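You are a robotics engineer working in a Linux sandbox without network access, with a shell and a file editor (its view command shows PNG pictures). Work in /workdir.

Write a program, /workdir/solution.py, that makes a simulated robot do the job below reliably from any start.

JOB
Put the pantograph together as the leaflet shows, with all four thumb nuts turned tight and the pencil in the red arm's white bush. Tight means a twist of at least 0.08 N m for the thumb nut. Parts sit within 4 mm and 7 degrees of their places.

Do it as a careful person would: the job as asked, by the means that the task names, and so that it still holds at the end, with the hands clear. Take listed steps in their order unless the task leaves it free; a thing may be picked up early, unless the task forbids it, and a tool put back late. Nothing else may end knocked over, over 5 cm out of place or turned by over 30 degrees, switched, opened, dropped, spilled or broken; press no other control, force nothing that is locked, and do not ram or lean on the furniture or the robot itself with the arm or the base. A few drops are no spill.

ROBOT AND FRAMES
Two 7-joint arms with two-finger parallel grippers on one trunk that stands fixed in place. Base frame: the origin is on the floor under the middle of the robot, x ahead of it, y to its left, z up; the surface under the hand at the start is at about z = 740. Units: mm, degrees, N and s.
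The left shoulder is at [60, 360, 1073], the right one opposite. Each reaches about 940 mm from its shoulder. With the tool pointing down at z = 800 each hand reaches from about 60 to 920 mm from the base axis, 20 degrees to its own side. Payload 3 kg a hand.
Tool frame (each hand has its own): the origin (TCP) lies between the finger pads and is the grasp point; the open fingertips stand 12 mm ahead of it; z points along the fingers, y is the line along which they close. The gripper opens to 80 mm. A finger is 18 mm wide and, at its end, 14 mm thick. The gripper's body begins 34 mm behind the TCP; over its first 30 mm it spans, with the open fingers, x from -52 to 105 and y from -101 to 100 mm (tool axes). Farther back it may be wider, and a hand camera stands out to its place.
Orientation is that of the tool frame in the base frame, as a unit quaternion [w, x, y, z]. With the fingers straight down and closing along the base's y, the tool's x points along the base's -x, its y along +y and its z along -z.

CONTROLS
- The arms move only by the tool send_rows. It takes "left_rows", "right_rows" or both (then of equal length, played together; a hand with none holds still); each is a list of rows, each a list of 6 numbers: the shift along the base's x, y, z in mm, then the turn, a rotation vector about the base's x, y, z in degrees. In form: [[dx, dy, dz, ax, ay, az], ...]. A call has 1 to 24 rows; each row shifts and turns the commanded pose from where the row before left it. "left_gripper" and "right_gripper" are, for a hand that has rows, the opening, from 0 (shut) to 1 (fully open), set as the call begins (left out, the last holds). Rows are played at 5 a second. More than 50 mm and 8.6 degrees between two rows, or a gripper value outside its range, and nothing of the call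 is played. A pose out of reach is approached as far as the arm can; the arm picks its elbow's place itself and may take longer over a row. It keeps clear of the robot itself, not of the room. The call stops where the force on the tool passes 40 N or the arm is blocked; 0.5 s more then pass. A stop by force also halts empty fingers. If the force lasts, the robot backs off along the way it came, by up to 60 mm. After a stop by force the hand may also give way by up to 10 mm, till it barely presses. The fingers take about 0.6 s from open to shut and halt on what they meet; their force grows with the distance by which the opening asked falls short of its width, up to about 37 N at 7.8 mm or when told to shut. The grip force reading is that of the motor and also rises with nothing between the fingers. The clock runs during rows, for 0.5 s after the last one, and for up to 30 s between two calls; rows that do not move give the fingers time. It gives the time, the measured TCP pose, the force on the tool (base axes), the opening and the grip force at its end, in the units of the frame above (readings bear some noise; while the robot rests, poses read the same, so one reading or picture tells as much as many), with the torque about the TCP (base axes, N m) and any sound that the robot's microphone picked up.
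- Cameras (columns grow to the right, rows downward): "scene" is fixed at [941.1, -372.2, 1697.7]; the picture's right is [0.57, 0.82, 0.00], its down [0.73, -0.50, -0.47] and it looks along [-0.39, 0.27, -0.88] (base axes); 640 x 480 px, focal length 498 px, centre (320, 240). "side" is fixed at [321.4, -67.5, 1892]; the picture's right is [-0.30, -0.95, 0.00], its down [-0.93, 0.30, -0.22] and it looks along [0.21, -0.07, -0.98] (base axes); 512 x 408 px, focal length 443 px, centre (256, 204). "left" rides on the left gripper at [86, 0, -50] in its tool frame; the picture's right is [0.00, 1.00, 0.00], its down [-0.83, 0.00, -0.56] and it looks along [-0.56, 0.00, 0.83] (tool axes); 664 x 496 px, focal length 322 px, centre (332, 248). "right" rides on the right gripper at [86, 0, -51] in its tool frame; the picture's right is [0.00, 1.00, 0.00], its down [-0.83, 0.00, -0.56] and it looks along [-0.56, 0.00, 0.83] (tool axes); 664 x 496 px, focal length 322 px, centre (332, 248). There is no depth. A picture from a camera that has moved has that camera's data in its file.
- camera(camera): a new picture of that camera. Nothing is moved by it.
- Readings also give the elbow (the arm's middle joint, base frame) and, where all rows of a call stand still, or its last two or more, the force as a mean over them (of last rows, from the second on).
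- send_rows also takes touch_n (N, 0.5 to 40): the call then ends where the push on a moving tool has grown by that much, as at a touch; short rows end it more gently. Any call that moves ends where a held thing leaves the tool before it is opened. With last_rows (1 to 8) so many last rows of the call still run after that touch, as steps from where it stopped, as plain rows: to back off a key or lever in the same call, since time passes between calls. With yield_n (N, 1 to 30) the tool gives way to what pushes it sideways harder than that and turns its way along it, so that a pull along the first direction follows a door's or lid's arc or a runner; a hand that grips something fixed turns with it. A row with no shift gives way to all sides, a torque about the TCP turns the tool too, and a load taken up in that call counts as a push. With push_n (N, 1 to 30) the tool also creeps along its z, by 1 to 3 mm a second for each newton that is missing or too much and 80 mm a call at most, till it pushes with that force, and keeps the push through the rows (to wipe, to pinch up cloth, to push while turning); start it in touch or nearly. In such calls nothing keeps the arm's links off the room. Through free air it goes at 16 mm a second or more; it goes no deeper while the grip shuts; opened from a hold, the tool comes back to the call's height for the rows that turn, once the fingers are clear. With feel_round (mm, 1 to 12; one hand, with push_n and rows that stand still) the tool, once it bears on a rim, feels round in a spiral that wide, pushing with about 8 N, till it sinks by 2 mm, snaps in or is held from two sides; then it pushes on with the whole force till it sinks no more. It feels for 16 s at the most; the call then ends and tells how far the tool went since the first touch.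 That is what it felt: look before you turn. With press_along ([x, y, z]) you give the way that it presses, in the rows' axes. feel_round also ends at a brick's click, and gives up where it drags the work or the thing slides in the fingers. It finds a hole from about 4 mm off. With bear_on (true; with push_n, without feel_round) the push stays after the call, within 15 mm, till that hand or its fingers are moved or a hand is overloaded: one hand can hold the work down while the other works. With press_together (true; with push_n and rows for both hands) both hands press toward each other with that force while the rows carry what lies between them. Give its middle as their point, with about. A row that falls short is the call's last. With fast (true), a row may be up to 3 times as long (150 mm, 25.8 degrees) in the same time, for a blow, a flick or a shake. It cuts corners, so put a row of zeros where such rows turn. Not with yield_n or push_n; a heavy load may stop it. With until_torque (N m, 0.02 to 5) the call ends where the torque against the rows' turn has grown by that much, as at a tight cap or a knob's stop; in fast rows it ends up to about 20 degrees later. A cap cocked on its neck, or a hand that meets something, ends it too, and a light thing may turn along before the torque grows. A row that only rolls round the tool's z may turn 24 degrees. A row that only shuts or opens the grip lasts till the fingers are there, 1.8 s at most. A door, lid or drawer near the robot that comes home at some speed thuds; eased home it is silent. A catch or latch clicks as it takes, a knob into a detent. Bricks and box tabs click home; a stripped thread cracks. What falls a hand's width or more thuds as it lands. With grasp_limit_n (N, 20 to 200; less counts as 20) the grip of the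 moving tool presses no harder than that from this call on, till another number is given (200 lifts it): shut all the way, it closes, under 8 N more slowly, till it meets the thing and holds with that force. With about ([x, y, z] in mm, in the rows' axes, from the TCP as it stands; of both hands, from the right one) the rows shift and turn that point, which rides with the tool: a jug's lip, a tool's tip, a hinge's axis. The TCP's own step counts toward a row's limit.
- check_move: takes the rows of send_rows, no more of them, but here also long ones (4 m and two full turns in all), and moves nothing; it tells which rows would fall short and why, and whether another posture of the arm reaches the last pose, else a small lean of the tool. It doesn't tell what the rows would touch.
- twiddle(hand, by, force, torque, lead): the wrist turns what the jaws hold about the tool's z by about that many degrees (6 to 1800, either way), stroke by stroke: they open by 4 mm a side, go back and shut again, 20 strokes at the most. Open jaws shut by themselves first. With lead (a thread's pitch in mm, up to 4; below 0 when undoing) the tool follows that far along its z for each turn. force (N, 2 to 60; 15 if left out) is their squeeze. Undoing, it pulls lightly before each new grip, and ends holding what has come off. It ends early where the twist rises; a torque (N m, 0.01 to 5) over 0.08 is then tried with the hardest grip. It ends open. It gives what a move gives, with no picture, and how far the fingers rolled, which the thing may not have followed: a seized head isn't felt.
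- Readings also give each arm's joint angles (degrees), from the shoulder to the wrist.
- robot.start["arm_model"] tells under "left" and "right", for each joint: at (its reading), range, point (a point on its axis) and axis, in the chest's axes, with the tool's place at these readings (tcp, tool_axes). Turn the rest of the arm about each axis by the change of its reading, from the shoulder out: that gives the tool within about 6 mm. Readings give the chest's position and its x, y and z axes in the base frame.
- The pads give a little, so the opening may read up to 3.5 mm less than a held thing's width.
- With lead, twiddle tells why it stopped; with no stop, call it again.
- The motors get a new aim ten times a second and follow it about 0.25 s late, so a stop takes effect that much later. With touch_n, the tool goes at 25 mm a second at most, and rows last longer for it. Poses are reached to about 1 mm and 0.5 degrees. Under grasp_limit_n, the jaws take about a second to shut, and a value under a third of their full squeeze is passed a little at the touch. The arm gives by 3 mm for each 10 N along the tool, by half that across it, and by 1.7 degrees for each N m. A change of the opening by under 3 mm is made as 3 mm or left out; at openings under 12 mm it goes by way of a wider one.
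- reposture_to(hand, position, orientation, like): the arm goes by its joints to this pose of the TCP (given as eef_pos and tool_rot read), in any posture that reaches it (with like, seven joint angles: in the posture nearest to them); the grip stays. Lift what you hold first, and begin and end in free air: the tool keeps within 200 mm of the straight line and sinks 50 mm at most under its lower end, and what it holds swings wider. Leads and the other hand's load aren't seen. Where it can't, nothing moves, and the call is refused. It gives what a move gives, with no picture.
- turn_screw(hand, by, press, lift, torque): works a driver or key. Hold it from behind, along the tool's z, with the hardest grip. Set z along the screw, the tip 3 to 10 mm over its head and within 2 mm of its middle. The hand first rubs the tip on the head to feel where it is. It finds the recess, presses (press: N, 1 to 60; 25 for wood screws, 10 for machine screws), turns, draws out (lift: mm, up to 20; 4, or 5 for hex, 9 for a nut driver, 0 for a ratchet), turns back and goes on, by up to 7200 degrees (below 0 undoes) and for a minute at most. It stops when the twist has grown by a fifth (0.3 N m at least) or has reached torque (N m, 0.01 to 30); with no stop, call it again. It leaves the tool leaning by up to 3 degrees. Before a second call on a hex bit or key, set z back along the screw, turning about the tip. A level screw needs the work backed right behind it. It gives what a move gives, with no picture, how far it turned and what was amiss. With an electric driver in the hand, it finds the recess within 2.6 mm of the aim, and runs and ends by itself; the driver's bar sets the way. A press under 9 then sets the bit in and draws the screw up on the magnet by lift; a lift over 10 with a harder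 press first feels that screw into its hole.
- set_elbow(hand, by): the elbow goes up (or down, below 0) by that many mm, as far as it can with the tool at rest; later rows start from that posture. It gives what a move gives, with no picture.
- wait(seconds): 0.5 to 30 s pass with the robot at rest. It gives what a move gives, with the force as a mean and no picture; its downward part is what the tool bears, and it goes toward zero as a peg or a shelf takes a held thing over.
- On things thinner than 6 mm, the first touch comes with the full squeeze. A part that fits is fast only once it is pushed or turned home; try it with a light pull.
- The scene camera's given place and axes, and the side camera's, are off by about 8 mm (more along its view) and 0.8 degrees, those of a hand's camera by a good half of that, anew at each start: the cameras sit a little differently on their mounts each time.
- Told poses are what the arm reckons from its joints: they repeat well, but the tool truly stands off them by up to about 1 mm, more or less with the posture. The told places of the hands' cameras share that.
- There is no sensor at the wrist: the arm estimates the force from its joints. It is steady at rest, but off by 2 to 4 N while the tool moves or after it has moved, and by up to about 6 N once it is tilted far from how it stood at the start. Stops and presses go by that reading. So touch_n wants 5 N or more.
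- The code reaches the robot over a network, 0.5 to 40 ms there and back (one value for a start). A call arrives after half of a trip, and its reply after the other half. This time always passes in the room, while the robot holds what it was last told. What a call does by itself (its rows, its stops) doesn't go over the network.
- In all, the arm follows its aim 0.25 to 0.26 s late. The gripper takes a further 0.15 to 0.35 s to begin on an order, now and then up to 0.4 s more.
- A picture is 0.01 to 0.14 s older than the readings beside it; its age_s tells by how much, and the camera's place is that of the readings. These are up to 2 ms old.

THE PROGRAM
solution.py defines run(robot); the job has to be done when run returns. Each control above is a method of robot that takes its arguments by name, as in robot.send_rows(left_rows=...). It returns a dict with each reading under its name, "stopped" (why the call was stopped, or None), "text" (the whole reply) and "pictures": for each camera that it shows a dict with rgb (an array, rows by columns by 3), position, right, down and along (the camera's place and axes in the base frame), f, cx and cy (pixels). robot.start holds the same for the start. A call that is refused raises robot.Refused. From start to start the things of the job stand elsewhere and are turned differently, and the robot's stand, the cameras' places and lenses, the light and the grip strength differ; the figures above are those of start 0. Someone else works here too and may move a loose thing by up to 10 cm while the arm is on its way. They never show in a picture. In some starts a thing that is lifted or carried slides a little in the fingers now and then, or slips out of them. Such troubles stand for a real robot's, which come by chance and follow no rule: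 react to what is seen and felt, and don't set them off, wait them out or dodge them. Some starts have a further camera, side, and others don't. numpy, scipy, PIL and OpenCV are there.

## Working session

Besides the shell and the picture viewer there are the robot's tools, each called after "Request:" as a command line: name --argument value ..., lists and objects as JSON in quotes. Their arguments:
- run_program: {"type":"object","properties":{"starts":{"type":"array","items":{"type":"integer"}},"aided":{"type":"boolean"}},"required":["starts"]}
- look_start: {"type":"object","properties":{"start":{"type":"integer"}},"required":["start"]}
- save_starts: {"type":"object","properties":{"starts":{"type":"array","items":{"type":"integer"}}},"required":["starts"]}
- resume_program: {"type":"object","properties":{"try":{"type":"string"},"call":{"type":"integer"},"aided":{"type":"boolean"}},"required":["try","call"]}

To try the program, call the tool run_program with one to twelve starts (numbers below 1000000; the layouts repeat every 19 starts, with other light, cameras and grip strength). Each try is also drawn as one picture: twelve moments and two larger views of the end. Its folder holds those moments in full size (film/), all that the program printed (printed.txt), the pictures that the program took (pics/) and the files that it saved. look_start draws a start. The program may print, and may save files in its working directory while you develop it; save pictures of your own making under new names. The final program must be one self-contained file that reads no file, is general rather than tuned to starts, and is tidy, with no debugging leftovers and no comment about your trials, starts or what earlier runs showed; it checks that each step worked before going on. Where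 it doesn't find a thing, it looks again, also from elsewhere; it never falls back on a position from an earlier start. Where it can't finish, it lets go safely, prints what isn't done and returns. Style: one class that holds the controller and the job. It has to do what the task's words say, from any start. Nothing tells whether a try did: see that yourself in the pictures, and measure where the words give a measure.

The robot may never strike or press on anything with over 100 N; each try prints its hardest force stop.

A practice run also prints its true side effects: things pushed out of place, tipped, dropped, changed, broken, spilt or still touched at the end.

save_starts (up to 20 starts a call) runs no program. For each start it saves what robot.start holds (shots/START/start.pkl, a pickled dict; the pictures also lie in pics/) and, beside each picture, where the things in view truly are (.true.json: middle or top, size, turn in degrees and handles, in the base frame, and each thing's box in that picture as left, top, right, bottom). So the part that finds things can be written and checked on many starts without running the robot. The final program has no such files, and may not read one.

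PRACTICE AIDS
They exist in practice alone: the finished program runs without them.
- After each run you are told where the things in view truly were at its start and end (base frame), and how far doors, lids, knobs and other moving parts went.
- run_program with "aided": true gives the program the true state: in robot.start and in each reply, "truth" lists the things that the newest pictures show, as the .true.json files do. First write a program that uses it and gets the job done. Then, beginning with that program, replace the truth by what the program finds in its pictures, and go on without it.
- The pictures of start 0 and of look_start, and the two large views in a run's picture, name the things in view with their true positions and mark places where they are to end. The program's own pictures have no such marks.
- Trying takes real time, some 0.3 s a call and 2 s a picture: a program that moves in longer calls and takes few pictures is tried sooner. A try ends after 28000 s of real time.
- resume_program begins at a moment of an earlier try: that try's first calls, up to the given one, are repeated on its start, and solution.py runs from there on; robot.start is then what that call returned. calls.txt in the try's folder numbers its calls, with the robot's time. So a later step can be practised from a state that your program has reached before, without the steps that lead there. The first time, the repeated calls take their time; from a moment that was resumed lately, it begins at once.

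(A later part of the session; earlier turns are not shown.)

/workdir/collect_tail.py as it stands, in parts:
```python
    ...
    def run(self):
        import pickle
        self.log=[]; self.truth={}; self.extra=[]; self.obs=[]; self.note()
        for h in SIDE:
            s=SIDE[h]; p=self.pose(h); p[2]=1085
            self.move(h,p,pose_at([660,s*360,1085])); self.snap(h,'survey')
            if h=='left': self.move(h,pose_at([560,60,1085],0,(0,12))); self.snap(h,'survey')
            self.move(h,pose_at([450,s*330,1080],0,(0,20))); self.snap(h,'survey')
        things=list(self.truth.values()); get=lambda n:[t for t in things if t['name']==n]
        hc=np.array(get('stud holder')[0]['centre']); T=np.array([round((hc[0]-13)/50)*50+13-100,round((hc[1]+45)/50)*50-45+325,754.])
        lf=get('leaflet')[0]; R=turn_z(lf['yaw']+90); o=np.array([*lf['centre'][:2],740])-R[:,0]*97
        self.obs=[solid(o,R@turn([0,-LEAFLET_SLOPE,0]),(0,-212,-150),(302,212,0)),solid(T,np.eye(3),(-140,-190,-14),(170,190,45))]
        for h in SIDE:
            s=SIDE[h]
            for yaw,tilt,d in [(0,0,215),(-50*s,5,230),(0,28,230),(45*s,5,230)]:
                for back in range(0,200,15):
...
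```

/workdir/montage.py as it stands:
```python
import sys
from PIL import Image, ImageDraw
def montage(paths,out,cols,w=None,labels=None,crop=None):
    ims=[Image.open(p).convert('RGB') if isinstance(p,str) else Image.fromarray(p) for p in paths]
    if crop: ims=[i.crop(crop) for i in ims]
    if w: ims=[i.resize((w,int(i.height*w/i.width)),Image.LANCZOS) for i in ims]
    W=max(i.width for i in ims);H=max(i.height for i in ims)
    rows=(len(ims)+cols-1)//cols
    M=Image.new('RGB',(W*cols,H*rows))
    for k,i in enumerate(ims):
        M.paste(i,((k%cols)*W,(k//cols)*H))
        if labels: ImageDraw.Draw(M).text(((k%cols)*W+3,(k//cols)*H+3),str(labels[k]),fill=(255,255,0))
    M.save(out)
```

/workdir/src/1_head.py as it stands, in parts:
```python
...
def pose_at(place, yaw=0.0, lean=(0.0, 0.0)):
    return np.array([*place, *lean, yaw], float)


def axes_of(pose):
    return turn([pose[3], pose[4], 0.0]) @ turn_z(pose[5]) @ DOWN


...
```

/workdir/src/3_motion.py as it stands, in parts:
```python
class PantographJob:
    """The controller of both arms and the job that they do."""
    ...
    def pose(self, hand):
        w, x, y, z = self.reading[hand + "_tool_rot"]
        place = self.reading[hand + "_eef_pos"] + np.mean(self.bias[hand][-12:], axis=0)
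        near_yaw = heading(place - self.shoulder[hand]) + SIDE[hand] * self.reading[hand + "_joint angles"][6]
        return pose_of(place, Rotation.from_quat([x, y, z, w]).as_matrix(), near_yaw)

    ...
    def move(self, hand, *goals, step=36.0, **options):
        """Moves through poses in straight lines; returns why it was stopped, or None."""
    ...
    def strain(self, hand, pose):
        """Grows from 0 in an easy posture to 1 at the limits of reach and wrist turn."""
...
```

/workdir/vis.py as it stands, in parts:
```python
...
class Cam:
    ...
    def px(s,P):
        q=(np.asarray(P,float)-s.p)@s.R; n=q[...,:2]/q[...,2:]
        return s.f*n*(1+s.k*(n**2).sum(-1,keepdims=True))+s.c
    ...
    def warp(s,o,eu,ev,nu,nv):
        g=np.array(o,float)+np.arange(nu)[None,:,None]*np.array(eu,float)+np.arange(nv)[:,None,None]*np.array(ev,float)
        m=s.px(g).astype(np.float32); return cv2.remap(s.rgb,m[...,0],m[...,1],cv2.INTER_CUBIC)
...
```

View /workdir/view/m.png

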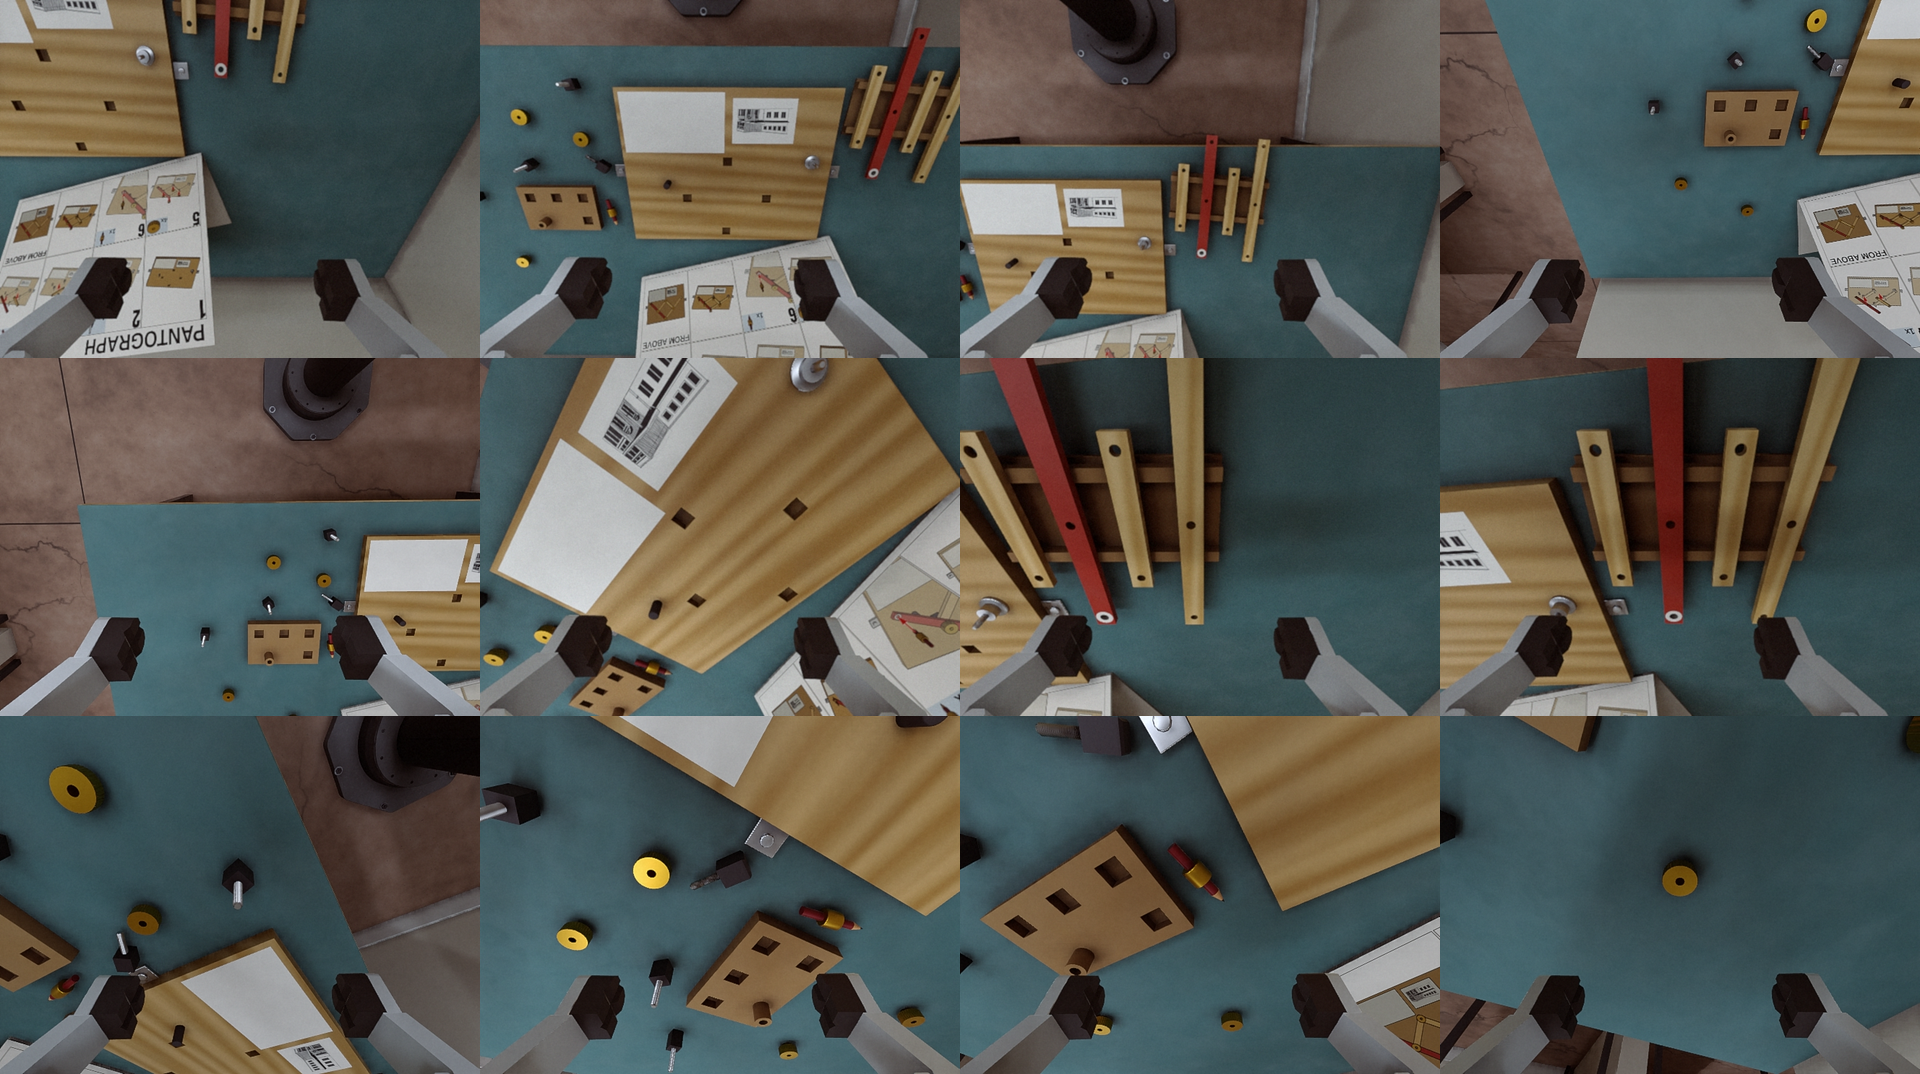

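```bash
cd /workdir
sed -i 's/pose_at(\[450,s\*330,1080\],0,(0,20))/pose_at([510,s*330,1080],0,(0,20))/' collect_tail.py; cat src/1_head.py src/3_motion.py collect_tail.py > solution.py
```

```text
(no output)
```

Request:
run_program --starts '[19,20,22,23,24,25,30,32,34,36]' --aided true

```text
start 19: the program ran to its end; ended at 77 s after 53 calls; force stops 0; side effects: none; picture: runs/011_start19/film.png
truly, at the start (base frame, mm): joint stud middle [747.0, -437.0, 763.0], turned -176.0 degrees; joint stud middle [628.0, -220.0, 763.0], turned -92.0 degrees; joint stud middle [475.0, -250.0, 763.0], turned -24.0 degrees; joint stud middle [383.0, -255.0, 763.0], turned -25.0 degrees; long plain arm middle [531.0, 375.0, 758.0], turned -1.0 degrees; short arm middle [531.0, 331.0, 758.0], turned -1.0 degrees; short arm middle [530.0, 243.0, 758.0], turned -1.0 degrees; long red arm middle [530.0, 287.0, 758.0], turned -1.0 degrees; weighted pencil middle [698.0, -79.0, 748.0], turned -153.0 degrees; thumb nut middle [417.0, -407.0, 747.0], turned 141.0 degrees; thumb nut middle [480.0, -430.0, 747.0], turned 163.0 degrees; thumb nut middle [524.0, -328.0, 747.0], turned -147.0 degrees; thumb nut middle [695.0, -278.0, 747.0], turned -57.0 degrees; stud holder middle [613.0, -345.0, 756.0], turned -90.0 degrees; leaflet middle [869.0, -76.0, 873.0], turned -91.0 degrees
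truly, at the end (base frame, mm): joint stud middle [747.0, -437.0, 763.0], turned -176.0 degrees; joint stud middle [628.0, -220.0, 763.0], turned -92.0 degrees; joint stud middle [475.0, -250.0, 763.0], turned -24.0 degrees; joint stud middle [383.0, -255.0, 763.0], turned -25.0 degrees; long plain arm middle [531.0, 375.0, 758.0], turned -1.0 degrees; short arm middle [531.0, 331.0, 758.0], turned -1.0 degrees; short arm middle [530.0, 243.0, 758.0], turned -1.0 degrees; long red arm middle [530.0, 287.0, 758.0], turned -1.0 degrees; weighted pencil middle [698.0, -79.0, 748.0], turned -153.0 degrees; thumb nut middle [417.0, -407.0, 747.0], turned 141.0 degrees; thumb nut middle [480.0, -430.0, 747.0], turned 163.0 degrees; thumb nut middle [524.0, -328.0, 747.0], turned -147.0 degrees; thumb nut middle [695.0, -278.0, 747.0], turned -57.0 degrees; arm rest middle [530.0, 309.0, 747.0], turned -91.0 degrees; stud holder middle [613.0, -345.0, 756.0], turned -90.0 degrees
none joint stud [ 383. -255.  763.]

start 20: the program ran to its end; ended at 59 s after 48 calls; force stops 0; side effects: none; picture: runs/011_start20/film.png
truly, at the start (base frame, mm): joint stud middle [260.0, 31.0, 763.0], turned 29.0 degrees; joint stud middle [282.0, -138.0, 763.0], turned 12.0 degrees; joint stud middle [431.0, -75.0, 763.0], turned -19.0 degrees; joint stud middle [555.0, -253.0, 763.0], turned -133.0 degrees; long plain arm middle [531.0, 534.0, 758.0], turned 17.0 degrees; short arm middle [544.0, 492.0, 758.0], turned 17.0 degrees; short arm middle [569.0, 408.0, 758.0], turned 17.0 degrees; long red arm middle [557.0, 450.0, 758.0], turned 17.0 degrees; weighted pencil middle [387.0, -282.0, 748.0], turned 102.0 degrees; thumb nut middle [370.0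, -69.0, 747.0], turned 9.0 degrees; thumb nut middle [546.0, -22.0, 747.0], turned 110.0 degrees; thumb nut middle [338.0, -187.0, 747.0], turned -176.0 degrees; thumb nut middle [366.0, -130.0, 747.0], turned 57.0 degrees; stud holder middle [513.0, -145.0, 756.0], turned -90.0 degrees; arm rest middle [550.0, 471.0, 747.0], turned -73.0 degrees; leaflet middle [757.0, 95.0, 873.0], turned -78.0 degrees
truly, at the end (base frame, mm): joint stud middle [260.0, 31.0, 763.0], turned 29.0 degrees; joint stud middle [282.0, -138.0, 763.0], turned 12.0 degrees; joint stud middle [431.0, -75.0, 763.0], turned -19.0 degrees; joint stud middle [555.0, -253.0, 763.0], turned -133.0 degrees; long plain arm middle [531.0, 534.0, 758.0], turned 17.0 degrees; short arm middle [544.0, 492.0, 758.0], turned 17.0 degrees; short arm middle [569.0, 408.0, 758.0], turned 17.0 degrees; long red arm middle [557.0, 450.0, 758.0], turned 17.0 degrees; weighted pencil middle [387.0, -282.0, 748.0], turned 102.0 degrees; thumb nut middle [370.0, -69.0, 747.0], turned 9.0 degrees; thumb nut middle [546.0, -22.0, 747.0], turned 110.0 degrees; thumb nut middle [338.0, -187.0, 747.0], turned -176.0 degrees; thumb nut middle [366.0, -130.0, 747.0], turned 57.0 degrees; arm rest middle [550.0, 471.0, 747.0], turned -73.0 degrees; stud holder middle [513.0, -145.0, 756.0], turned -90.0 degrees
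none joint stud [ 282. -138.  763.]
none weighted pencil [ 387. -282.  748.]
none thumb nut [ 338. -187.  747.]

start 22: the program ran to its end; ended at 55 s after 44 calls; force stops 0; side effects: none; picture: runs/011_start22/film.png
truly, at the start (base frame, mm): joint stud middle [594.0, -158.0, 763.0], turned 131.0 degrees; joint stud middle [310.0, -352.0, 763.0], turned -147.0 degrees; joint stud middle [626.0, -291.0, 763.0], turned 142.0 degrees; joint stud middle [319.0, -158.0, 763.0], turned 44.0 degrees; long plain arm middle [557.0, 491.0, 758.0], turned -32.0 degrees; short arm middle [534.0, 454.0, 758.0], turned -32.0 degrees; short arm middle [488.0, 379.0, 758.0], turned -32.0 degrees; long red arm middle [511.0, 416.0, 758.0], turned -32.0 degrees; weighted pencil middle [321.0, -409.0, 748.0], turned 104.0 degrees; thumb nut middle [367.0, -329.0, 747.0], turned -62.0 degrees; thumb nut middle [289.0, -273.0, 747.0], turned -170.0 degrees; thumb nut middle [602.0, 51.0, 747.0], turned -90.0 degrees; thumb nut middle [415.0, -170.0, 747.0], turned 136.0 degrees; stud holder middle [513.0, -245.0, 756.0], turned -90.0 degrees; leaflet middle [773.0, 47.0, 873.0], turned -96.0 degrees; arm rest middle [522.0, 435.0, 747.0], turned -122.0 degrees
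truly, at the end (base frame, mm): joint stud middle [594.0, -158.0, 763.0], turned 131.0 degrees; joint stud middle [310.0, -352.0, 763.0], turned -147.0 degrees; joint stud middle [626.0, -291.0, 763.0], turned 142.0 degrees; joint stud middle [319.0, -158.0, 763.0], turned 44.0 degrees; long plain arm middle [557.0, 491.0, 758.0], turned -32.0 degrees; short arm middle [534.0, 454.0, 758.0], turned -32.0 degrees; short arm middle [488.0, 379.0, 758.0], turned -32.0 degrees; long red arm middle [511.0, 416.0, 758.0], turned -32.0 degrees; weighted pencil middle [321.0, -409.0, 748.0], turned 104.0 degrees; thumb nut middle [367.0, -329.0, 747.0], turned -62.0 degrees; thumb nut middle [289.0, -273.0, 747.0], turned -170.0 degrees; thumb nut middle [415.0, -170.0, 747.0], turned 136.0 degrees; arm rest middle [522.0, 435.0, 747.0], turned -122.0 degrees; stud holder middle [513.0, -245.0, 756.0], turned -90.0 degrees
none joint stud [ 310. -352.  763.]
none joint stud [ 319. -158.  763.]
none weighted pencil [ 321. -409.  748.]
none thumb nut [ 367. -329.  747.]
none thumb nut [ 289. -273.  747.]

start 23: the program ran to its end; ended at 70 s after 50 calls; force stops 0; side effects: none; picture: runs/011_start23/film.png
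truly, at the start (base frame, mm): joint stud middle [488.0, -318.0, 763.0], turned 16.0 degrees; joint stud middle [583.0, -479.0, 763.0], turned -60.0 degrees; joint stud middle [458.0, -451.0, 763.0], turned 26.0 degrees; joint stud middle [342.0, -352.0, 763.0], turned -87.0 degrees; long plain arm middle [578.0, 367.0, 758.0], turned -22.0 degrees; short arm middle [561.0, 327.0, 758.0], turned -22.0 degrees; short arm middle [527.0, 245.0, 758.0], turned -22.0 degrees; long red arm middle [544.0, 286.0, 758.0], turned -22.0 degrees; weighted pencil middle [512.0, -224.0, 748.0], turned -122.0 degrees; thumb nut middle [411.0, -367.0, 747.0], turned -88.0 degrees; thumb nut middle [415.0, -290.0, 747.0], turned 96.0 degrees; thumb nut middle [344.0, -436.0, 747.0], turned -75.0 degrees; thumb nut middle [392.0, -238.0, 747.0], turned 74.0 degrees; leaflet middle [772.0, -66.0, 873.0], turned -86.0 degrees; stud holder middle [563.0, -345.0, 756.0], turned -90.0 degrees; arm rest middle [552.0, 306.0, 747.0], turned -112.0 degrees
truly, at the end (base frame, mm): joint stud middle [488.0, -318.0, 763.0], turned 16.0 degrees; joint stud middle [583.0, -479.0, 763.0], turned -60.0 degrees; joint stud middle [458.0, -451.0, 763.0], turned 26.0 degrees; joint stud middle [342.0, -352.0, 763.0], turned -87.0 degrees; long plain arm middle [578.0, 367.0, 758.0], turned -22.0 degrees; short arm middle [561.0, 327.0, 758.0], turned -22.0 degrees; short arm middle [527.0, 245.0, 758.0], turned -22.0 degrees; long red arm middle [544.0, 286.0, 758.0], turned -22.0 degrees; weighted pencil middle [512.0, -224.0, 748.0], turned -122.0 degrees; thumb nut middle [411.0, -367.0, 747.0], turned -88.0 degrees; thumb nut middle [415.0, -290.0, 747.0], turned 96.0 degrees; thumb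 nut middle [344.0, -436.0, 747.0], turned -75.0 degrees; thumb nut middle [392.0, -238.0, 747.0], turned 74.0 degrees; stud holder middle [563.0, -345.0, 756.0], turned -90.0 degrees; arm rest middle [552.0, 306.0, 747.0], turned -112.0 degrees
none joint stud [ 342. -352.  763.]
none thumb nut [ 344. -436.  747.]

start 24: the program ran to its end; ended at 66 s after 49 calls; force stops 0; side effects: none; picture: runs/011_start24/film.png
truly, at the start (base frame, mm): joint stud middle [467.0, -428.0, 763.0], turned -3.0 degrees; joint stud middle [465.0, -226.0, 763.0], turned -17.0 degrees; joint stud middle [315.0, -222.0, 763.0], turned 114.0 degrees; joint stud middle [553.0, -435.0, 763.0], turned 95.0 degrees; long plain arm middle [430.0, 446.0, 758.0], turned 28.0 degrees; short arm middle [451.0, 407.0, 758.0], turned 28.0 degrees; short arm middle [493.0, 330.0, 758.0], turned 28.0 degrees; long red arm middle [472.0, 369.0, 758.0], turned 28.0 degrees; weighted pencil middle [647.0, -102.0, 748.0], turned -18.0 degrees; thumb nut middle [367.0, -286.0, 747.0], turned -92.0 degrees; thumb nut middle [508.0, -184.0, 747.0], turned 179.0 degrees; thumb nut middle [409.0, -237.0, 747.0], turned -10.0 degrees; thumb nut middle [369.0, -358.0, 747.0], turned -107.0 degrees; stud holder middle [563.0, -295.0, 756.0], turned -90.0 degrees; leaflet middle [806.0, 75.0, 873.0], turned -82.0 degrees
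truly, at the end (base frame, mm): joint stud middle [467.0, -428.0, 763.0], turned -3.0 degrees; joint stud middle [465.0, -226.0, 763.0], turned -17.0 degrees; joint stud middle [315.0, -222.0, 763.0], turned 114.0 degrees; joint stud middle [553.0, -435.0, 763.0], turned 95.0 degrees; long plain arm middle [430.0, 446.0, 758.0], turned 28.0 degrees; short arm middle [451.0, 407.0, 758.0], turned 28.0 degrees; short arm middle [493.0, 330.0, 758.0], turned 28.0 degrees; long red arm middle [472.0, 369.0, 758.0], turned 28.0 degrees; weighted pencil middle [647.0, -102.0, 748.0], turned -18.0 degrees; thumb nut middle [367.0, -286.0, 747.0], turned -92.0 degrees; thumb nut middle [508.0, -184.0, 747.0], turned 179.0 degrees; thumb nut middle [409.0, -237.0, 747.0], turned -10.0 degrees; thumb nut middle [369.0, -358.0, 747.0], turned -107.0 degrees; arm rest middle [461.0, 388.0, 747.0], turned -62.0 degrees; stud holder middle [563.0, -295.0, 756.0], turned -90.0 degrees
none joint stud [ 315. -222.  763.]
none thumb nut [ 367. -286.  747.]
none thumb nut [ 369. -358.  747.]

start 25: the program ran to its end; ended at 74 s after 55 calls; force stops 0; side effects: none; picture: runs/011_start25/film.png
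truly, at the start (base frame, mm): joint stud middle [801.0, -18.0, 763.0], turned -18.0 degrees; joint stud middle [529.0, -230.0, 763.0], turned -133.0 degrees; joint stud middle [472.0, -298.0, 763.0], turned -56.0 degrees; joint stud middle [594.0, -225.0, 763.0], turned -20.0 degrees; long plain arm middle [551.0, 384.0, 758.0], turned -10.0 degrees; short arm middle [544.0, 341.0, 758.0], turned -10.0 degrees; short arm middle [528.0, 254.0, 758.0], turned -10.0 degrees; long red arm middle [536.0, 298.0, 758.0], turned -10.0 degrees; weighted pencil middle [756.0, -346.0, 748.0], turned 145.0 degrees; thumb nut middle [455.0, -203.0, 747.0], turned -57.0 degrees; thumb nut middle [670.0, -446.0, 747.0], turned -79.0 degrees; thumb nut middle [547.0, -273.0, 747.0], turned 160.0 degrees; thumb nut middle [509.0, -352.0, 747.0], turned -7.0 degrees; arm rest middle [540.0, 319.0, 747.0], turned -100.0 degrees; stud holder middle [690.0, -335.0, 756.0], turned -91.0 degrees
truly, at the end (base frame, mm): joint stud middle [801.0, -18.0, 763.0], turned -18.0 degrees; joint stud middle [529.0, -230.0, 763.0], turned -133.0 degrees; joint stud middle [472.0, -298.0, 763.0], turned -56.0 degrees; joint stud middle [594.0, -225.0, 763.0], turned -20.0 degrees; long plain arm middle [551.0, 384.0, 758.0], turned -10.0 degrees; short arm middle [544.0, 341.0, 758.0], turned -10.0 degrees; short arm middle [528.0, 254.0, 758.0], turned -10.0 degrees; long red arm middle [536.0, 298.0, 758.0], turned -10.0 degrees; weighted pencil middle [756.0, -346.0, 748.0], turned 145.0 degrees; thumb nut middle [455.0, -203.0, 747.0], turned -57.0 degrees; thumb nut middle [670.0, -446.0, 747.0], turned -79.0 degrees; thumb nut middle [547.0, -273.0, 747.0], turned 160.0 degrees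; thumb nut middle [509.0, -352.0, 747.0], turned -7.0 degrees; arm rest middle [540.0, 319.0, 747.0], turned -100.0 degrees; stud holder middle [690.0, -335.0, 756.0], turned -91.0 degrees

start 30: the program ran to its end; ended at 69 s after 52 calls; force stops 0; side effects: none; picture: runs/011_start30/film.png
truly, at the start (base frame, mm): joint stud middle [450.0, -126.0, 763.0], turned 61.0 degrees; joint stud middle [396.0, -177.0, 763.0], turned -115.0 degrees; joint stud middle [323.0, 11.0, 763.0], turned 52.0 degrees; joint stud middle [447.0, -362.0, 763.0], turned -81.0 degrees; long plain arm middle [455.0, 512.0, 758.0], turned -34.0 degrees; short arm middle [431.0, 475.0, 758.0], turned -34.0 degrees; short arm middle [381.0, 402.0, 758.0], turned -34.0 degrees; long red arm middle [406.0, 439.0, 758.0], turned -34.0 degrees; weighted pencil middle [491.0, -94.0, 748.0], turned -87.0 degrees; thumb nut middle [460.0, -263.0, 747.0], turned -83.0 degrees; thumb nut middle [568.0, -90.0, 747.0], turned -121.0 degrees; thumb nut middle [311.0, 52.0, 747.0], turned 96.0 degrees; thumb nut middle [675.0, -34.0, 747.0], turned -37.0 degrees; stud holder middle [563.0, -195.0, 756.0], turned -90.0 degrees; leaflet middle [808.0, 234.0, 873.0], turned -99.0 degrees; arm rest middle [418.0, 457.0, 747.0], turned -124.0 degrees
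truly, at the end (base frame, mm): joint stud middle [450.0, -126.0, 763.0], turned 61.0 degrees; joint stud middle [396.0, -177.0, 763.0], turned -115.0 degrees; joint stud middle [323.0, 11.0, 763.0], turned 52.0 degrees; joint stud middle [447.0, -362.0, 763.0], turned -81.0 degrees; long plain arm middle [455.0, 512.0, 758.0], turned -34.0 degrees; short arm middle [431.0, 475.0, 758.0], turned -34.0 degrees; short arm middle [381.0, 402.0, 758.0], turned -34.0 degrees; long red arm middle [406.0, 439.0, 758.0], turned -34.0 degrees; weighted pencil middle [491.0, -94.0, 748.0], turned -87.0 degrees; thumb nut middle [460.0, -263.0, 747.0], turned -83.0 degrees; thumb nut middle [568.0, -90.0, 747.0], turned -121.0 degrees; thumb nut middle [311.0, 52.0, 747.0], turned 96.0 degrees; thumb nut middle [675.0, -34.0, 747.0], turned -37.0 degrees; arm rest middle [418.0, 457.0, 747.0], turned -124.0 degrees; stud holder middle [563.0, -195.0, 756.0], turned -90.0 degrees
none short arm [381. 402. 758.]

start 32: the program ran to its end; ended at 74 s after 56 calls; force stops 0; side effects: none; picture: runs/011_start32/film.png
truly, at the start (base frame, mm): joint stud middle [709.0, -38.0, 763.0], turned -21.0 degrees; joint stud middle [771.0, -379.0, 763.0], turned -55.0 degrees; joint stud middle [666.0, -237.0, 763.0], turned -84.0 degrees; joint stud middle [605.0, -236.0, 763.0], turned -119.0 degrees; long plain arm middle [606.0, 349.0, 758.0], turned 15.0 degrees; short arm middle [617.0, 306.0, 758.0], turned 15.0 degrees; short arm middle [640.0, 221.0, 758.0], turned 15.0 degrees; long red arm middle [629.0, 264.0, 758.0], turned 15.0 degrees; weighted pencil middle [504.0, -268.0, 748.0], turned -121.0 degrees; thumb nut middle [513.0, -369.0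, 747.0], turned 18.0 degrees; thumb nut middle [518.0, -420.0, 747.0], turned -45.0 degrees; thumb nut middle [443.0, -317.0, 747.0], turned 106.0 degrees; thumb nut middle [559.0, -476.0, 747.0], turned -104.0 degrees; stud holder middle [613.0, -345.0, 756.0], turned -90.0 degrees
truly, at the end (base frame, mm): joint stud middle [709.0, -38.0, 763.0], turned -21.0 degrees; joint stud middle [771.0, -379.0, 763.0], turned -55.0 degrees; joint stud middle [666.0, -237.0, 763.0], turned -84.0 degrees; joint stud middle [605.0, -236.0, 763.0], turned -119.0 degrees; long plain arm middle [606.0, 349.0, 758.0], turned 15.0 degrees; short arm middle [617.0, 306.0, 758.0], turned 15.0 degrees; short arm middle [640.0, 221.0, 758.0], turned 15.0 degrees; long red arm middle [629.0, 264.0, 758.0], turned 15.0 degrees; weighted pencil middle [504.0, -268.0, 748.0], turned -121.0 degrees; thumb nut middle [513.0, -369.0, 747.0], turned 18.0 degrees; thumb nut middle [518.0, -420.0, 747.0], turned -45.0 degrees; thumb nut middle [443.0, -317.0, 747.0], turned 106.0 degrees; thumb nut middle [559.0, -476.0, 747.0], turned -104.0 degrees; stud holder middle [613.0, -345.0, 756.0], turned -90.0 degrees; arm rest middle [623.0, 285.0, 747.0], turned -75.0 degrees

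start 34: the program ran to its end; ended at 65 s after 48 calls; force stops 0; side effects: none; picture: runs/011_start34/film.png
truly, at the start (base frame, mm): joint stud middle [403.0, -239.0, 763.0], turned 85.0 degrees; joint stud middle [463.0, -261.0, 763.0], turned -161.0 degrees; joint stud middle [482.0, -494.0, 763.0], turned -21.0 degrees; joint stud middle [530.0, -242.0, 763.0], turned -107.0 degrees; long plain arm middle [631.0, 331.0, 758.0], turned -24.0 degrees; short arm middle [613.0, 290.0, 758.0], turned -24.0 degrees; short arm middle [578.0, 210.0, 758.0], turned -24.0 degrees; long red arm middle [595.0, 250.0, 758.0], turned -24.0 degrees; weighted pencil middle [330.0, -283.0, 748.0], turned 0.0 degrees; thumb nut middle [324.0, -413.0, 747.0], turned 108.0 degrees; thumb nut middle [353.0, -353.0, 747.0], turned 135.0 degrees; thumb nut middle [735.0, -376.0, 747.0], turned -95.0 degrees; thumb nut middle [445.0, -389.0, 747.0], turned -171.0 degrees; leaflet middle [755.0, -100.0, 873.0], turned -99.0 degrees; stud holder middle [563.0, -345.0, 756.0], turned -90.0 degrees; arm rest middle [604.0, 270.0, 747.0], turned -114.0 degrees
truly, at the end (base frame, mm): joint stud middle [403.0, -239.0, 763.0], turned 85.0 degrees; joint stud middle [463.0, -261.0, 763.0], turned -161.0 degrees; joint stud middle [482.0, -494.0, 763.0], turned -21.0 degrees; joint stud middle [530.0, -242.0, 763.0], turned -107.0 degrees; long plain arm middle [631.0, 331.0, 758.0], turned -24.0 degrees; short arm middle [613.0, 290.0, 758.0], turned -24.0 degrees; short arm middle [578.0, 210.0, 758.0], turned -24.0 degrees; long red arm middle [595.0, 250.0, 758.0], turned -24.0 degrees; weighted pencil middle [330.0, -283.0, 748.0], turned 0.0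 degrees; thumb nut middle [324.0, -413.0, 747.0], turned 108.0 degrees; thumb nut middle [353.0, -353.0, 747.0], turned 135.0 degrees; thumb nut middle [735.0, -376.0, 747.0], turned -95.0 degrees; thumb nut middle [445.0, -389.0, 747.0], turned -171.0 degrees; stud holder middle [563.0, -345.0, 756.0], turned -90.0 degrees; arm rest middle [604.0, 270.0, 747.0], turned -114.0 degrees
none weighted pencil [ 330. -283.  748.]
none thumb nut [ 324. -413.  747.]
none thumb nut [ 353. -353.  747.]

start 36: the program ran to its end; ended at 65 s after 52 calls; force stops 0; side effects: none; picture: runs/011_start36/film.png
truly, at the start (base frame, mm): joint stud middle [450.0, -298.0, 763.0], turned 42.0 degrees; joint stud middle [376.0, -160.0, 763.0], turned 20.0 degrees; joint stud middle [512.0, -28.0, 763.0], turned -120.0 degrees; joint stud middle [593.0, 179.0, 763.0], turned -86.0 degrees; long plain arm middle [424.0, 545.0, 758.0], turned 32.0 degrees; short arm middle [448.0, 508.0, 758.0], turned 32.0 degrees; short arm middle [494.0, 433.0, 758.0], turned 32.0 degrees; long red arm middle [471.0, 471.0, 758.0], turned 32.0 degrees; weighted pencil middle [421.0, -99.0, 748.0], turned 55.0 degrees; thumb nut middle [593.0, -41.0, 747.0], turned 30.0 degrees; thumb nut middle [273.0, -172.0, 747.0], turned -138.0 degrees; thumb nut middle [317.0, -113.0, 747.0], turned -88.0 degrees; thumb nut middle [354.0, -63.0, 747.0], turned -150.0 degrees; leaflet middle [761.0, 179.0, 873.0], turned -82.0 degrees; stud holder middle [513.0, -145.0, 756.0], turned -90.0 degrees; arm rest middle [459.0, 489.0, 747.0], turned -58.0 degrees
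truly, at the end (base frame, mm): joint stud middle [450.0, -298.0, 763.0], turned 42.0 degrees; joint stud middle [376.0, -160.0, 763.0], turned 20.0 degrees; joint stud middle [512.0, -28.0, 763.0], turned -120.0 degrees; joint stud middle [593.0, 179.0, 763.0], turned -86.0 degrees; long plain arm middle [424.0, 545.0, 758.0], turned 32.0 degrees; short arm middle [448.0, 508.0, 758.0], turned 32.0 degrees; short arm middle [494.0, 433.0, 758.0], turned 32.0 degrees; long red arm middle [471.0, 471.0, 758.0], turned 32.0 degrees; weighted pencil middle [421.0, -99.0, 748.0], turned 55.0 degrees; thumb nut middle [593.0, -41.0, 747.0], turned 30.0 degrees; thumb nut middle [273.0, -172.0, 747.0], turned -138.0 degrees; thumb nut middle [317.0, -113.0, 747.0], turned -88.0 degrees; thumb nut middle [354.0, -63.0, 747.0], turned -150.0 degrees; arm rest middle [459.0, 489.0, 747.0], turned -58.0 degrees; stud holder middle [513.0, -145.0, 756.0], turned -90.0 degrees
none thumb nut [ 273. -172.  747.]
```

```bash
cd /workdir
cat src/1_head.py src/3_motion.py > solution.py; cat >> solution.py <<'E'
    def obstacles(self): return []
    def chk(self,h,q):
        p=self.pose(h); rows=[]; path=np.linspace(p,q,5)
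        rows=[np.r_[b[:3]-a[:3],Rotation.from_matrix(axes_of(b)@axes_of(a).T).as_rotvec(degrees=True)].tolist() for a,b in zip(path,path[1:])]
        return self.robot.check_move(**{h+'_rows':rows})
    def run(self):
        np.set_printoptions(precision=1,suppress=True)
        h='right'; self.move('left',pose_at([380,500,980])); self.move(h,pose_at([450,-360,900]))
        for q in ([260,-360,755],[700,-360,755],[900,-360,755]):
            c=self.chk(h,pose_at(q)); print({k:v for k,v in c.items() if k!='text'},c['text'][:400])
        for q in ([330,-360,800],[300,-360,800],[270,-360,800],[240,-360,800],[450,-360,800],[273,-172,800],[289,-273,800],[450,-360,800],[840,-360,800],[860,-360,800],[880,-360,800]):
            s=self.move(h,pose_at(q)); print(q,self.pose(h)-pose_at(q),s,self.reading['right_joint angles'],round(self.strain(h,pose_at(q)),2))
        for x,l in ((900,20),(920,30),(940,30),(950,40)):
            q=pose_at([x,-360,800],0,(0,-l)); s=self.move(h,q); print(x,l,self.pose(h)-q,s,self.reading['right_joint angles'],round(self.strain(h,q),2))
        for y in (0,100,170,200,215,0,-100,-115,-130):
            q=pose_at([550,-360,850],y); s=self.move(h,q); print(y,(self.pose(h)-q)[5].round(1),s,self.reading['right_joint angles'],round(self.strain(h,q),2))
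def run(robot): PantographJob(robot).run()
E
```

```text
(no output)
```

Request:
run_program --starts '[17]'

```text
start 17: the program ran to its end; ended at 53 s after 30 calls; force stops 0; side effects: none; picture: runs/012_start17/film.png
truly, at the start (base frame, mm): joint stud middle [450.0, -298.0, 763.0], turned 42.0 degrees; joint stud middle [376.0, -160.0, 763.0], turned 20.0 degrees; joint stud middle [512.0, -28.0, 763.0], turned -120.0 degrees; joint stud middle [593.0, 179.0, 763.0], turned -86.0 degrees; long plain arm middle [424.0, 545.0, 758.0], turned 32.0 degrees; short arm middle [448.0, 508.0, 758.0], turned 32.0 degrees; short arm middle [494.0, 433.0, 758.0], turned 32.0 degrees; long red arm middle [471.0, 471.0, 758.0], turned 32.0 degrees; weighted pencil middle [421.0, -99.0, 748.0], turned 55.0 degrees; thumb nut middle [593.0, -41.0, 747.0], turned 30.0 degrees; thumb nut middle [273.0, -172.0, 747.0], turned -138.0 degrees; thumb nut middle [317.0, -113.0, 747.0], turned -88.0 degrees; thumb nut middle [354.0, -63.0, 747.0], turned -150.0 degrees; stud holder middle [513.0, -145.0, 756.0], turned -90.0 degrees; arm rest middle [459.0, 489.0, 747.0], turned -58.0 degrees; leaflet middle [761.0, 179.0, 873.0], turned -82.0 degrees
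truly, at the end (base frame, mm): joint stud middle [450.0, -298.0, 763.0], turned 42.0 degrees; joint stud middle [376.0, -160.0, 763.0], turned 20.0 degrees; joint stud middle [512.0, -28.0, 763.0], turned -120.0 degrees; joint stud middle [593.0, 179.0, 763.0], turned -86.0 degrees; long plain arm middle [424.0, 545.0, 758.0], turned 32.0 degrees; short arm middle [448.0, 508.0, 758.0], turned 32.0 degrees; short arm middle [494.0, 433.0, 758.0], turned 32.0 degrees; long red arm middle [471.0, 471.0, 758.0], turned 32.0 degrees; weighted pencil middle [421.0, -99.0, 748.0], turned 55.0 degrees; thumb nut middle [593.0, -41.0, 747.0], turned 30.0 degrees; thumb nut middle [273.0, -172.0, 747.0], turned -138.0 degrees; thumb nut middle [317.0, -113.0, 747.0], turned -88.0 degrees; thumb nut middle [354.0, -63.0, 747.0], turned -150.0 degrees; stud holder middle [513.0, -145.0, 756.0], turned -90.0 degrees; arm rest middle [459.0, 489.0, 747.0], turned -58.0 degrees
stopped': None, 'right hand would fall short': 'row 4 (row 4: the arm is stretched; short by 42.0 mm and 0.0 degrees; no clear posture reaches the last pose from here)', 'pictures': {}} right hand would fall short: row 4 (row 4: the arm is stretched; short by 42.0 mm and 0.0 degrees; no clear posture reaches the last pose from here)
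[330, -360, 800] [-0.4 -0.4  0.   0.  -0.   0. ] None [-76.5, -32.9, 102.6, 169.0, 85.3, 32.1, -56.0] 1.94
[300, -360, 800] [ 0.3  0.2  0.2  0.  -0.   0.1] None [-69.3, -30.4, 99.5, 173.5, 88.3, 30.0, -56.5] 2.41
[270, -360, 800] [27.9  0.2 -0.7  0.  -0.   0.1] None [-68.6, -32.3, 99.7, 173.7, 89.7, 31.7, -56.8] 2.86
[240, -360, 800] [58.2  0.2 -0.8  0.  -0.   0.1] None [-68.6, -32.2, 99.8, 173.7, 89.6, 31.7, -56.8] 3.28
[450, -360, 800] [-0.2  0.1  0.2 -0.   0.1  0.1] None [-96.6, -43.6, 110.7, 149.8, 76.5, 41.6, -51.3] 0.01
[273, -172, 800] [ 0.  -0.1  0.1 -0.1 -0.2 -0.2] None [-39.2, -30.9, 104.6, 167.0, 82.2, 29.8, -13.2] 1.72
[289, -273, 800] [0.  0.  0.4 0.2 0.3 0.1] None [-50.0, -29.8, 99.5, 172.8, 86.8, 29.7, -35.5] 2.33
[450, -360, 800] [-0.6 -0.2  0.2 -0.2 -0.1 -0.1] None [-96.5, -43.5, 110.8, 149.9, 76.6, 41.2, -51.2] 0.01
[840, -360, 800] [ 0.2  0.7 -0.3 -0.2 -0.1 -0.1] None [-153.1, -79.3, 122.4, 53.4, 60.7, 71.6, -18.5] 0.86
[860, -360, 800] [-0.2  0.   0.2  0.2  0.2 -0.2] None [-162.6, -84.8, 122.9, 34.8, 59.5, 76.6, -12.0] 1.08
[880, -360, 800] [-17.6   0.   -0.2   0.5  -0.2   0.3] None [-164.4, -86.0, 122.7, 31.2, 59.8, 77.2, -11.3] 1.3
900 20 [ 0.4  0.   0.2  0.1  0.1 -0. ] None [-153.7, -82.5, 124.1, 52.1, 69.7, 50.3, -22.4] 0.86
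920 30 [ 0.   0.1  0.   0.  -0.   0.1] None [-153.7, -84.2, 126.1, 51.9, 75.3, 38.5, -26.6] 0.85
940 30 [-0.1  0.9  0.  -0.1 -0.3 -0.2] None [-161.0, -90.2, 123.4, 36.2, 71.5, 41.6, -17.7] 1.06
950 40 [-0.2 -0.7  0.3  0.   0.4  0.1] None [-160.0, -91.2, 126.3, 38.1, 77.0, 29.6, -24.1] 1.03
0 -0.1 None [-105.5, -44.1, 108.8, 134.5, 61.9, 48.2, -41.1] 0.0
100 0.3 None [-116.1, -29.3, 120.0, 136.4, 45.0, 36.8, -131.5] 0.0
170 -0.4 None [-126.6, -21.8, 130.1, 137.9, 32.3, 31.7, -192.3] 0.54
200 0.1 None [-156.6, -14.7, 158.0, 139.3, 12.0, 27.5, -208.9] 1.14
215 -11.8 None [-162.8, -14.2, 163.8, 139.2, 7.9, 27.7, -208.8] 1.44
0 0.1 None [-108.9, -37.9, 112.5, 135.1, 55.7, 43.7, -37.9] 0.0
-100 0.0 None [-102.6, -51.9, 104.9, 133.7, 68.0, 55.0, 55.8] 0.94
-115 -0.0 None [-102.1, -53.6, 104.2, 133.6, 69.2, 56.5, 70.4] 1.24
-130 -0.2 None [-101.7, -55.0, 103.5, 133.6, 70.9, 57.6, 84.8] 1.54
```

```bash
cd /workdir
cat > data.py <<'E'
import pickle,glob,numpy as np
from PIL import Image
from montage import montage
np.set_printoptions(precision=2,suppress=True,linewidth=200)
def sets(): 
    for f in sorted(glob.glob('runs/01[01]_start*/log.pkl')): yield int(f.split('start')[1].split('/')[0]),pickle.load(open(f,'rb'))
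E
python3 -c "
from data import *
import cv2
R=[]
for n,D in sets():
    for l in D['log']:
        h=l['hand'];q=l['read'][h+'_joint angles'];R.append((q[3],q[2]))
R=np.array(R)
for a in range(40,180,15):
    m=(R[:,0]>=a)&(R[:,0]<a+15)
    if m.any(): print(a,m.sum(),np.percentile(abs(R[m,1]),[50,90,100]))
from vis import Cam
for n,D in sets():
    o=[]
    for h in ('left','right'):
        l=[l for l in D['log'] if l['tag']=='board' and l['hand']==h][2]; c=Cam(l['pic'])
        f=lambda u,v,w=20:np.median(c.warp(D['T']+[u-w,v-w,0],[0,1,0],[1,0,0],2*w,2*w).reshape(-1,3),0).astype(int)
        im=c.rgb.astype(float);p=c.px(D['T']+[-50,-90,0]).astype(int);g=im[p[1]-15:p[1]+15,p[0]-15:p[0]+15]
        o.append(f\"{f(-50,-90)} {f(73,0,40)} n{(g-cv2.GaussianBlur(g,(0,0),2)).std():.1f} m{im.mean():.0f}\")
    print(n,*o)
"
```

```text
55 9 [ 8.2  17.64 18.2 ]
70 14 [10.05 22.6  23.6 ]
85 33 [ 9.3  22.58 28.  ]
100 54 [ 5.9  19.18 27.1 ]
115 73 [ 9.2  23.62 34.2 ]
130 54 [ 6.55 22.74 43.1 ]
145 47 [12.6  23.06 26.8 ]
160 9 [13.2  25.98 31.1 ]
21 [253 242 231] [184 144  89] n0.9 m133 [224 214 207] [153 116  67] n1.2 m110
27 [167 169 171] [123 101  64] n1.9 m93 [184 185 188] [122  94  57] n1.3 m101
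19 [226 224 229] [133 101  64] n1.3 m113 [255 255 255] [185 149  99] n0.7 m152
20 [254 233 222] [175 130  79] n1.0 m131 [242 227 219] [166 126  75] n0.9 m130
22 [201 192 193] [127  93  57] n1.1 m102 [183 173 170] [121  88  53] n0.6 m97
23 [240 224 217] [156 116  71] n1.7 m126 [198 197 200] [142 114  74] n1.4 m117
24 [206 201 193] [137 107  62] n1.0 m110 [225 210 195] [167 127  73] n0.7 m128
25 [211 208 211] [140 106  66] n1.3 m122 [203 196 196] [147 111  69] n2.3 m115
30 [224 217 217] [148 114  71] n2.3 m117 [220 216 214] [151 118  73] n0.9 m120
32 [225 221 206] [127  95  51] n1.5 m109 [221 211 197] [156 121  71] n0.9 m123
34 [239 246 255] [160 134  94] n1.7 m138 [218 218 226] [157 129  89] n1.6 m132
36 [239 237 234] [160 128  79] n1.1 m130 [184 183 183] [120  96  59] n1.0 m99
```

```bash
cd /workdir
cat > t1.py <<'E'
from data import *
import cv2
def ramp(x,a,b): return np.clip((x-a)/(b-a),0,1)
def colour_maps(rgb):
    smooth = cv2.GaussianBlur(rgb, (0, 0), 0.8)
    red, green, blue = np.moveaxis(np.log(smooth + 4), -1, 0)
    warm, yellow = red - green, green - blue
    light = smooth.max(-1) / np.median(smooth.max(-1))
    grey = ramp(warm, -0.22, -0.1) * ramp(warm, 0.6, 0.42) * ramp(yellow, 0.36, 0.22)
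    return {"table": ramp(warm, -0.12, -0.26),
            "brass": ramp(yellow, 0.7, 0.95) * ramp(warm, 0.8, 0.6),
            "red": ramp(warm, 0.55, 0.85) * ramp(yellow, 0.6, 0.4),
            "wood": ramp(yellow, 0.16, 0.28) * ramp(yellow, 0.95, 0.7) * ramp(warm, 0.0, 0.08) * ramp(warm, 0.7, 0.55),
            "white": grey * ramp(warm, 0.25, 0.16) * ramp(light, 0.9, 1.15),
            "black": grey * ramp(light, 0.85, 0.6)}
COL=dict(table=(0,110,110),brass=(255,220,0),red=(255,0,0),wood=(150,100,50),white=(255,255,255),black=(80,80,255))
def paint(rgb):
    m=colour_maps(rgb.astype(np.float32)); return np.clip(sum(m[k][...,None]*np.array(c) for k,c in COL.items()),0,255).astype(np.uint8)
if __name__=='__main__':
  S=dict(sets()); L6=pickle.load(open('runs/006_start0/log.pkl','rb')); L7=pickle.load(open('runs/007_start0/log.pkl','rb'))
  ims=[S[34]['log'][3],S[20]['log'][1],S[27]['log'][20],L6[1],L6[10],L7[1]]
  ims=[l['pic']['rgb'] for l in ims]
  montage(ims[:3]+[paint(i) for i in ims[:3]]+ims[3:],'view/m.png',3,560)
E
python3 t1.py
```

```text
(no output)
```

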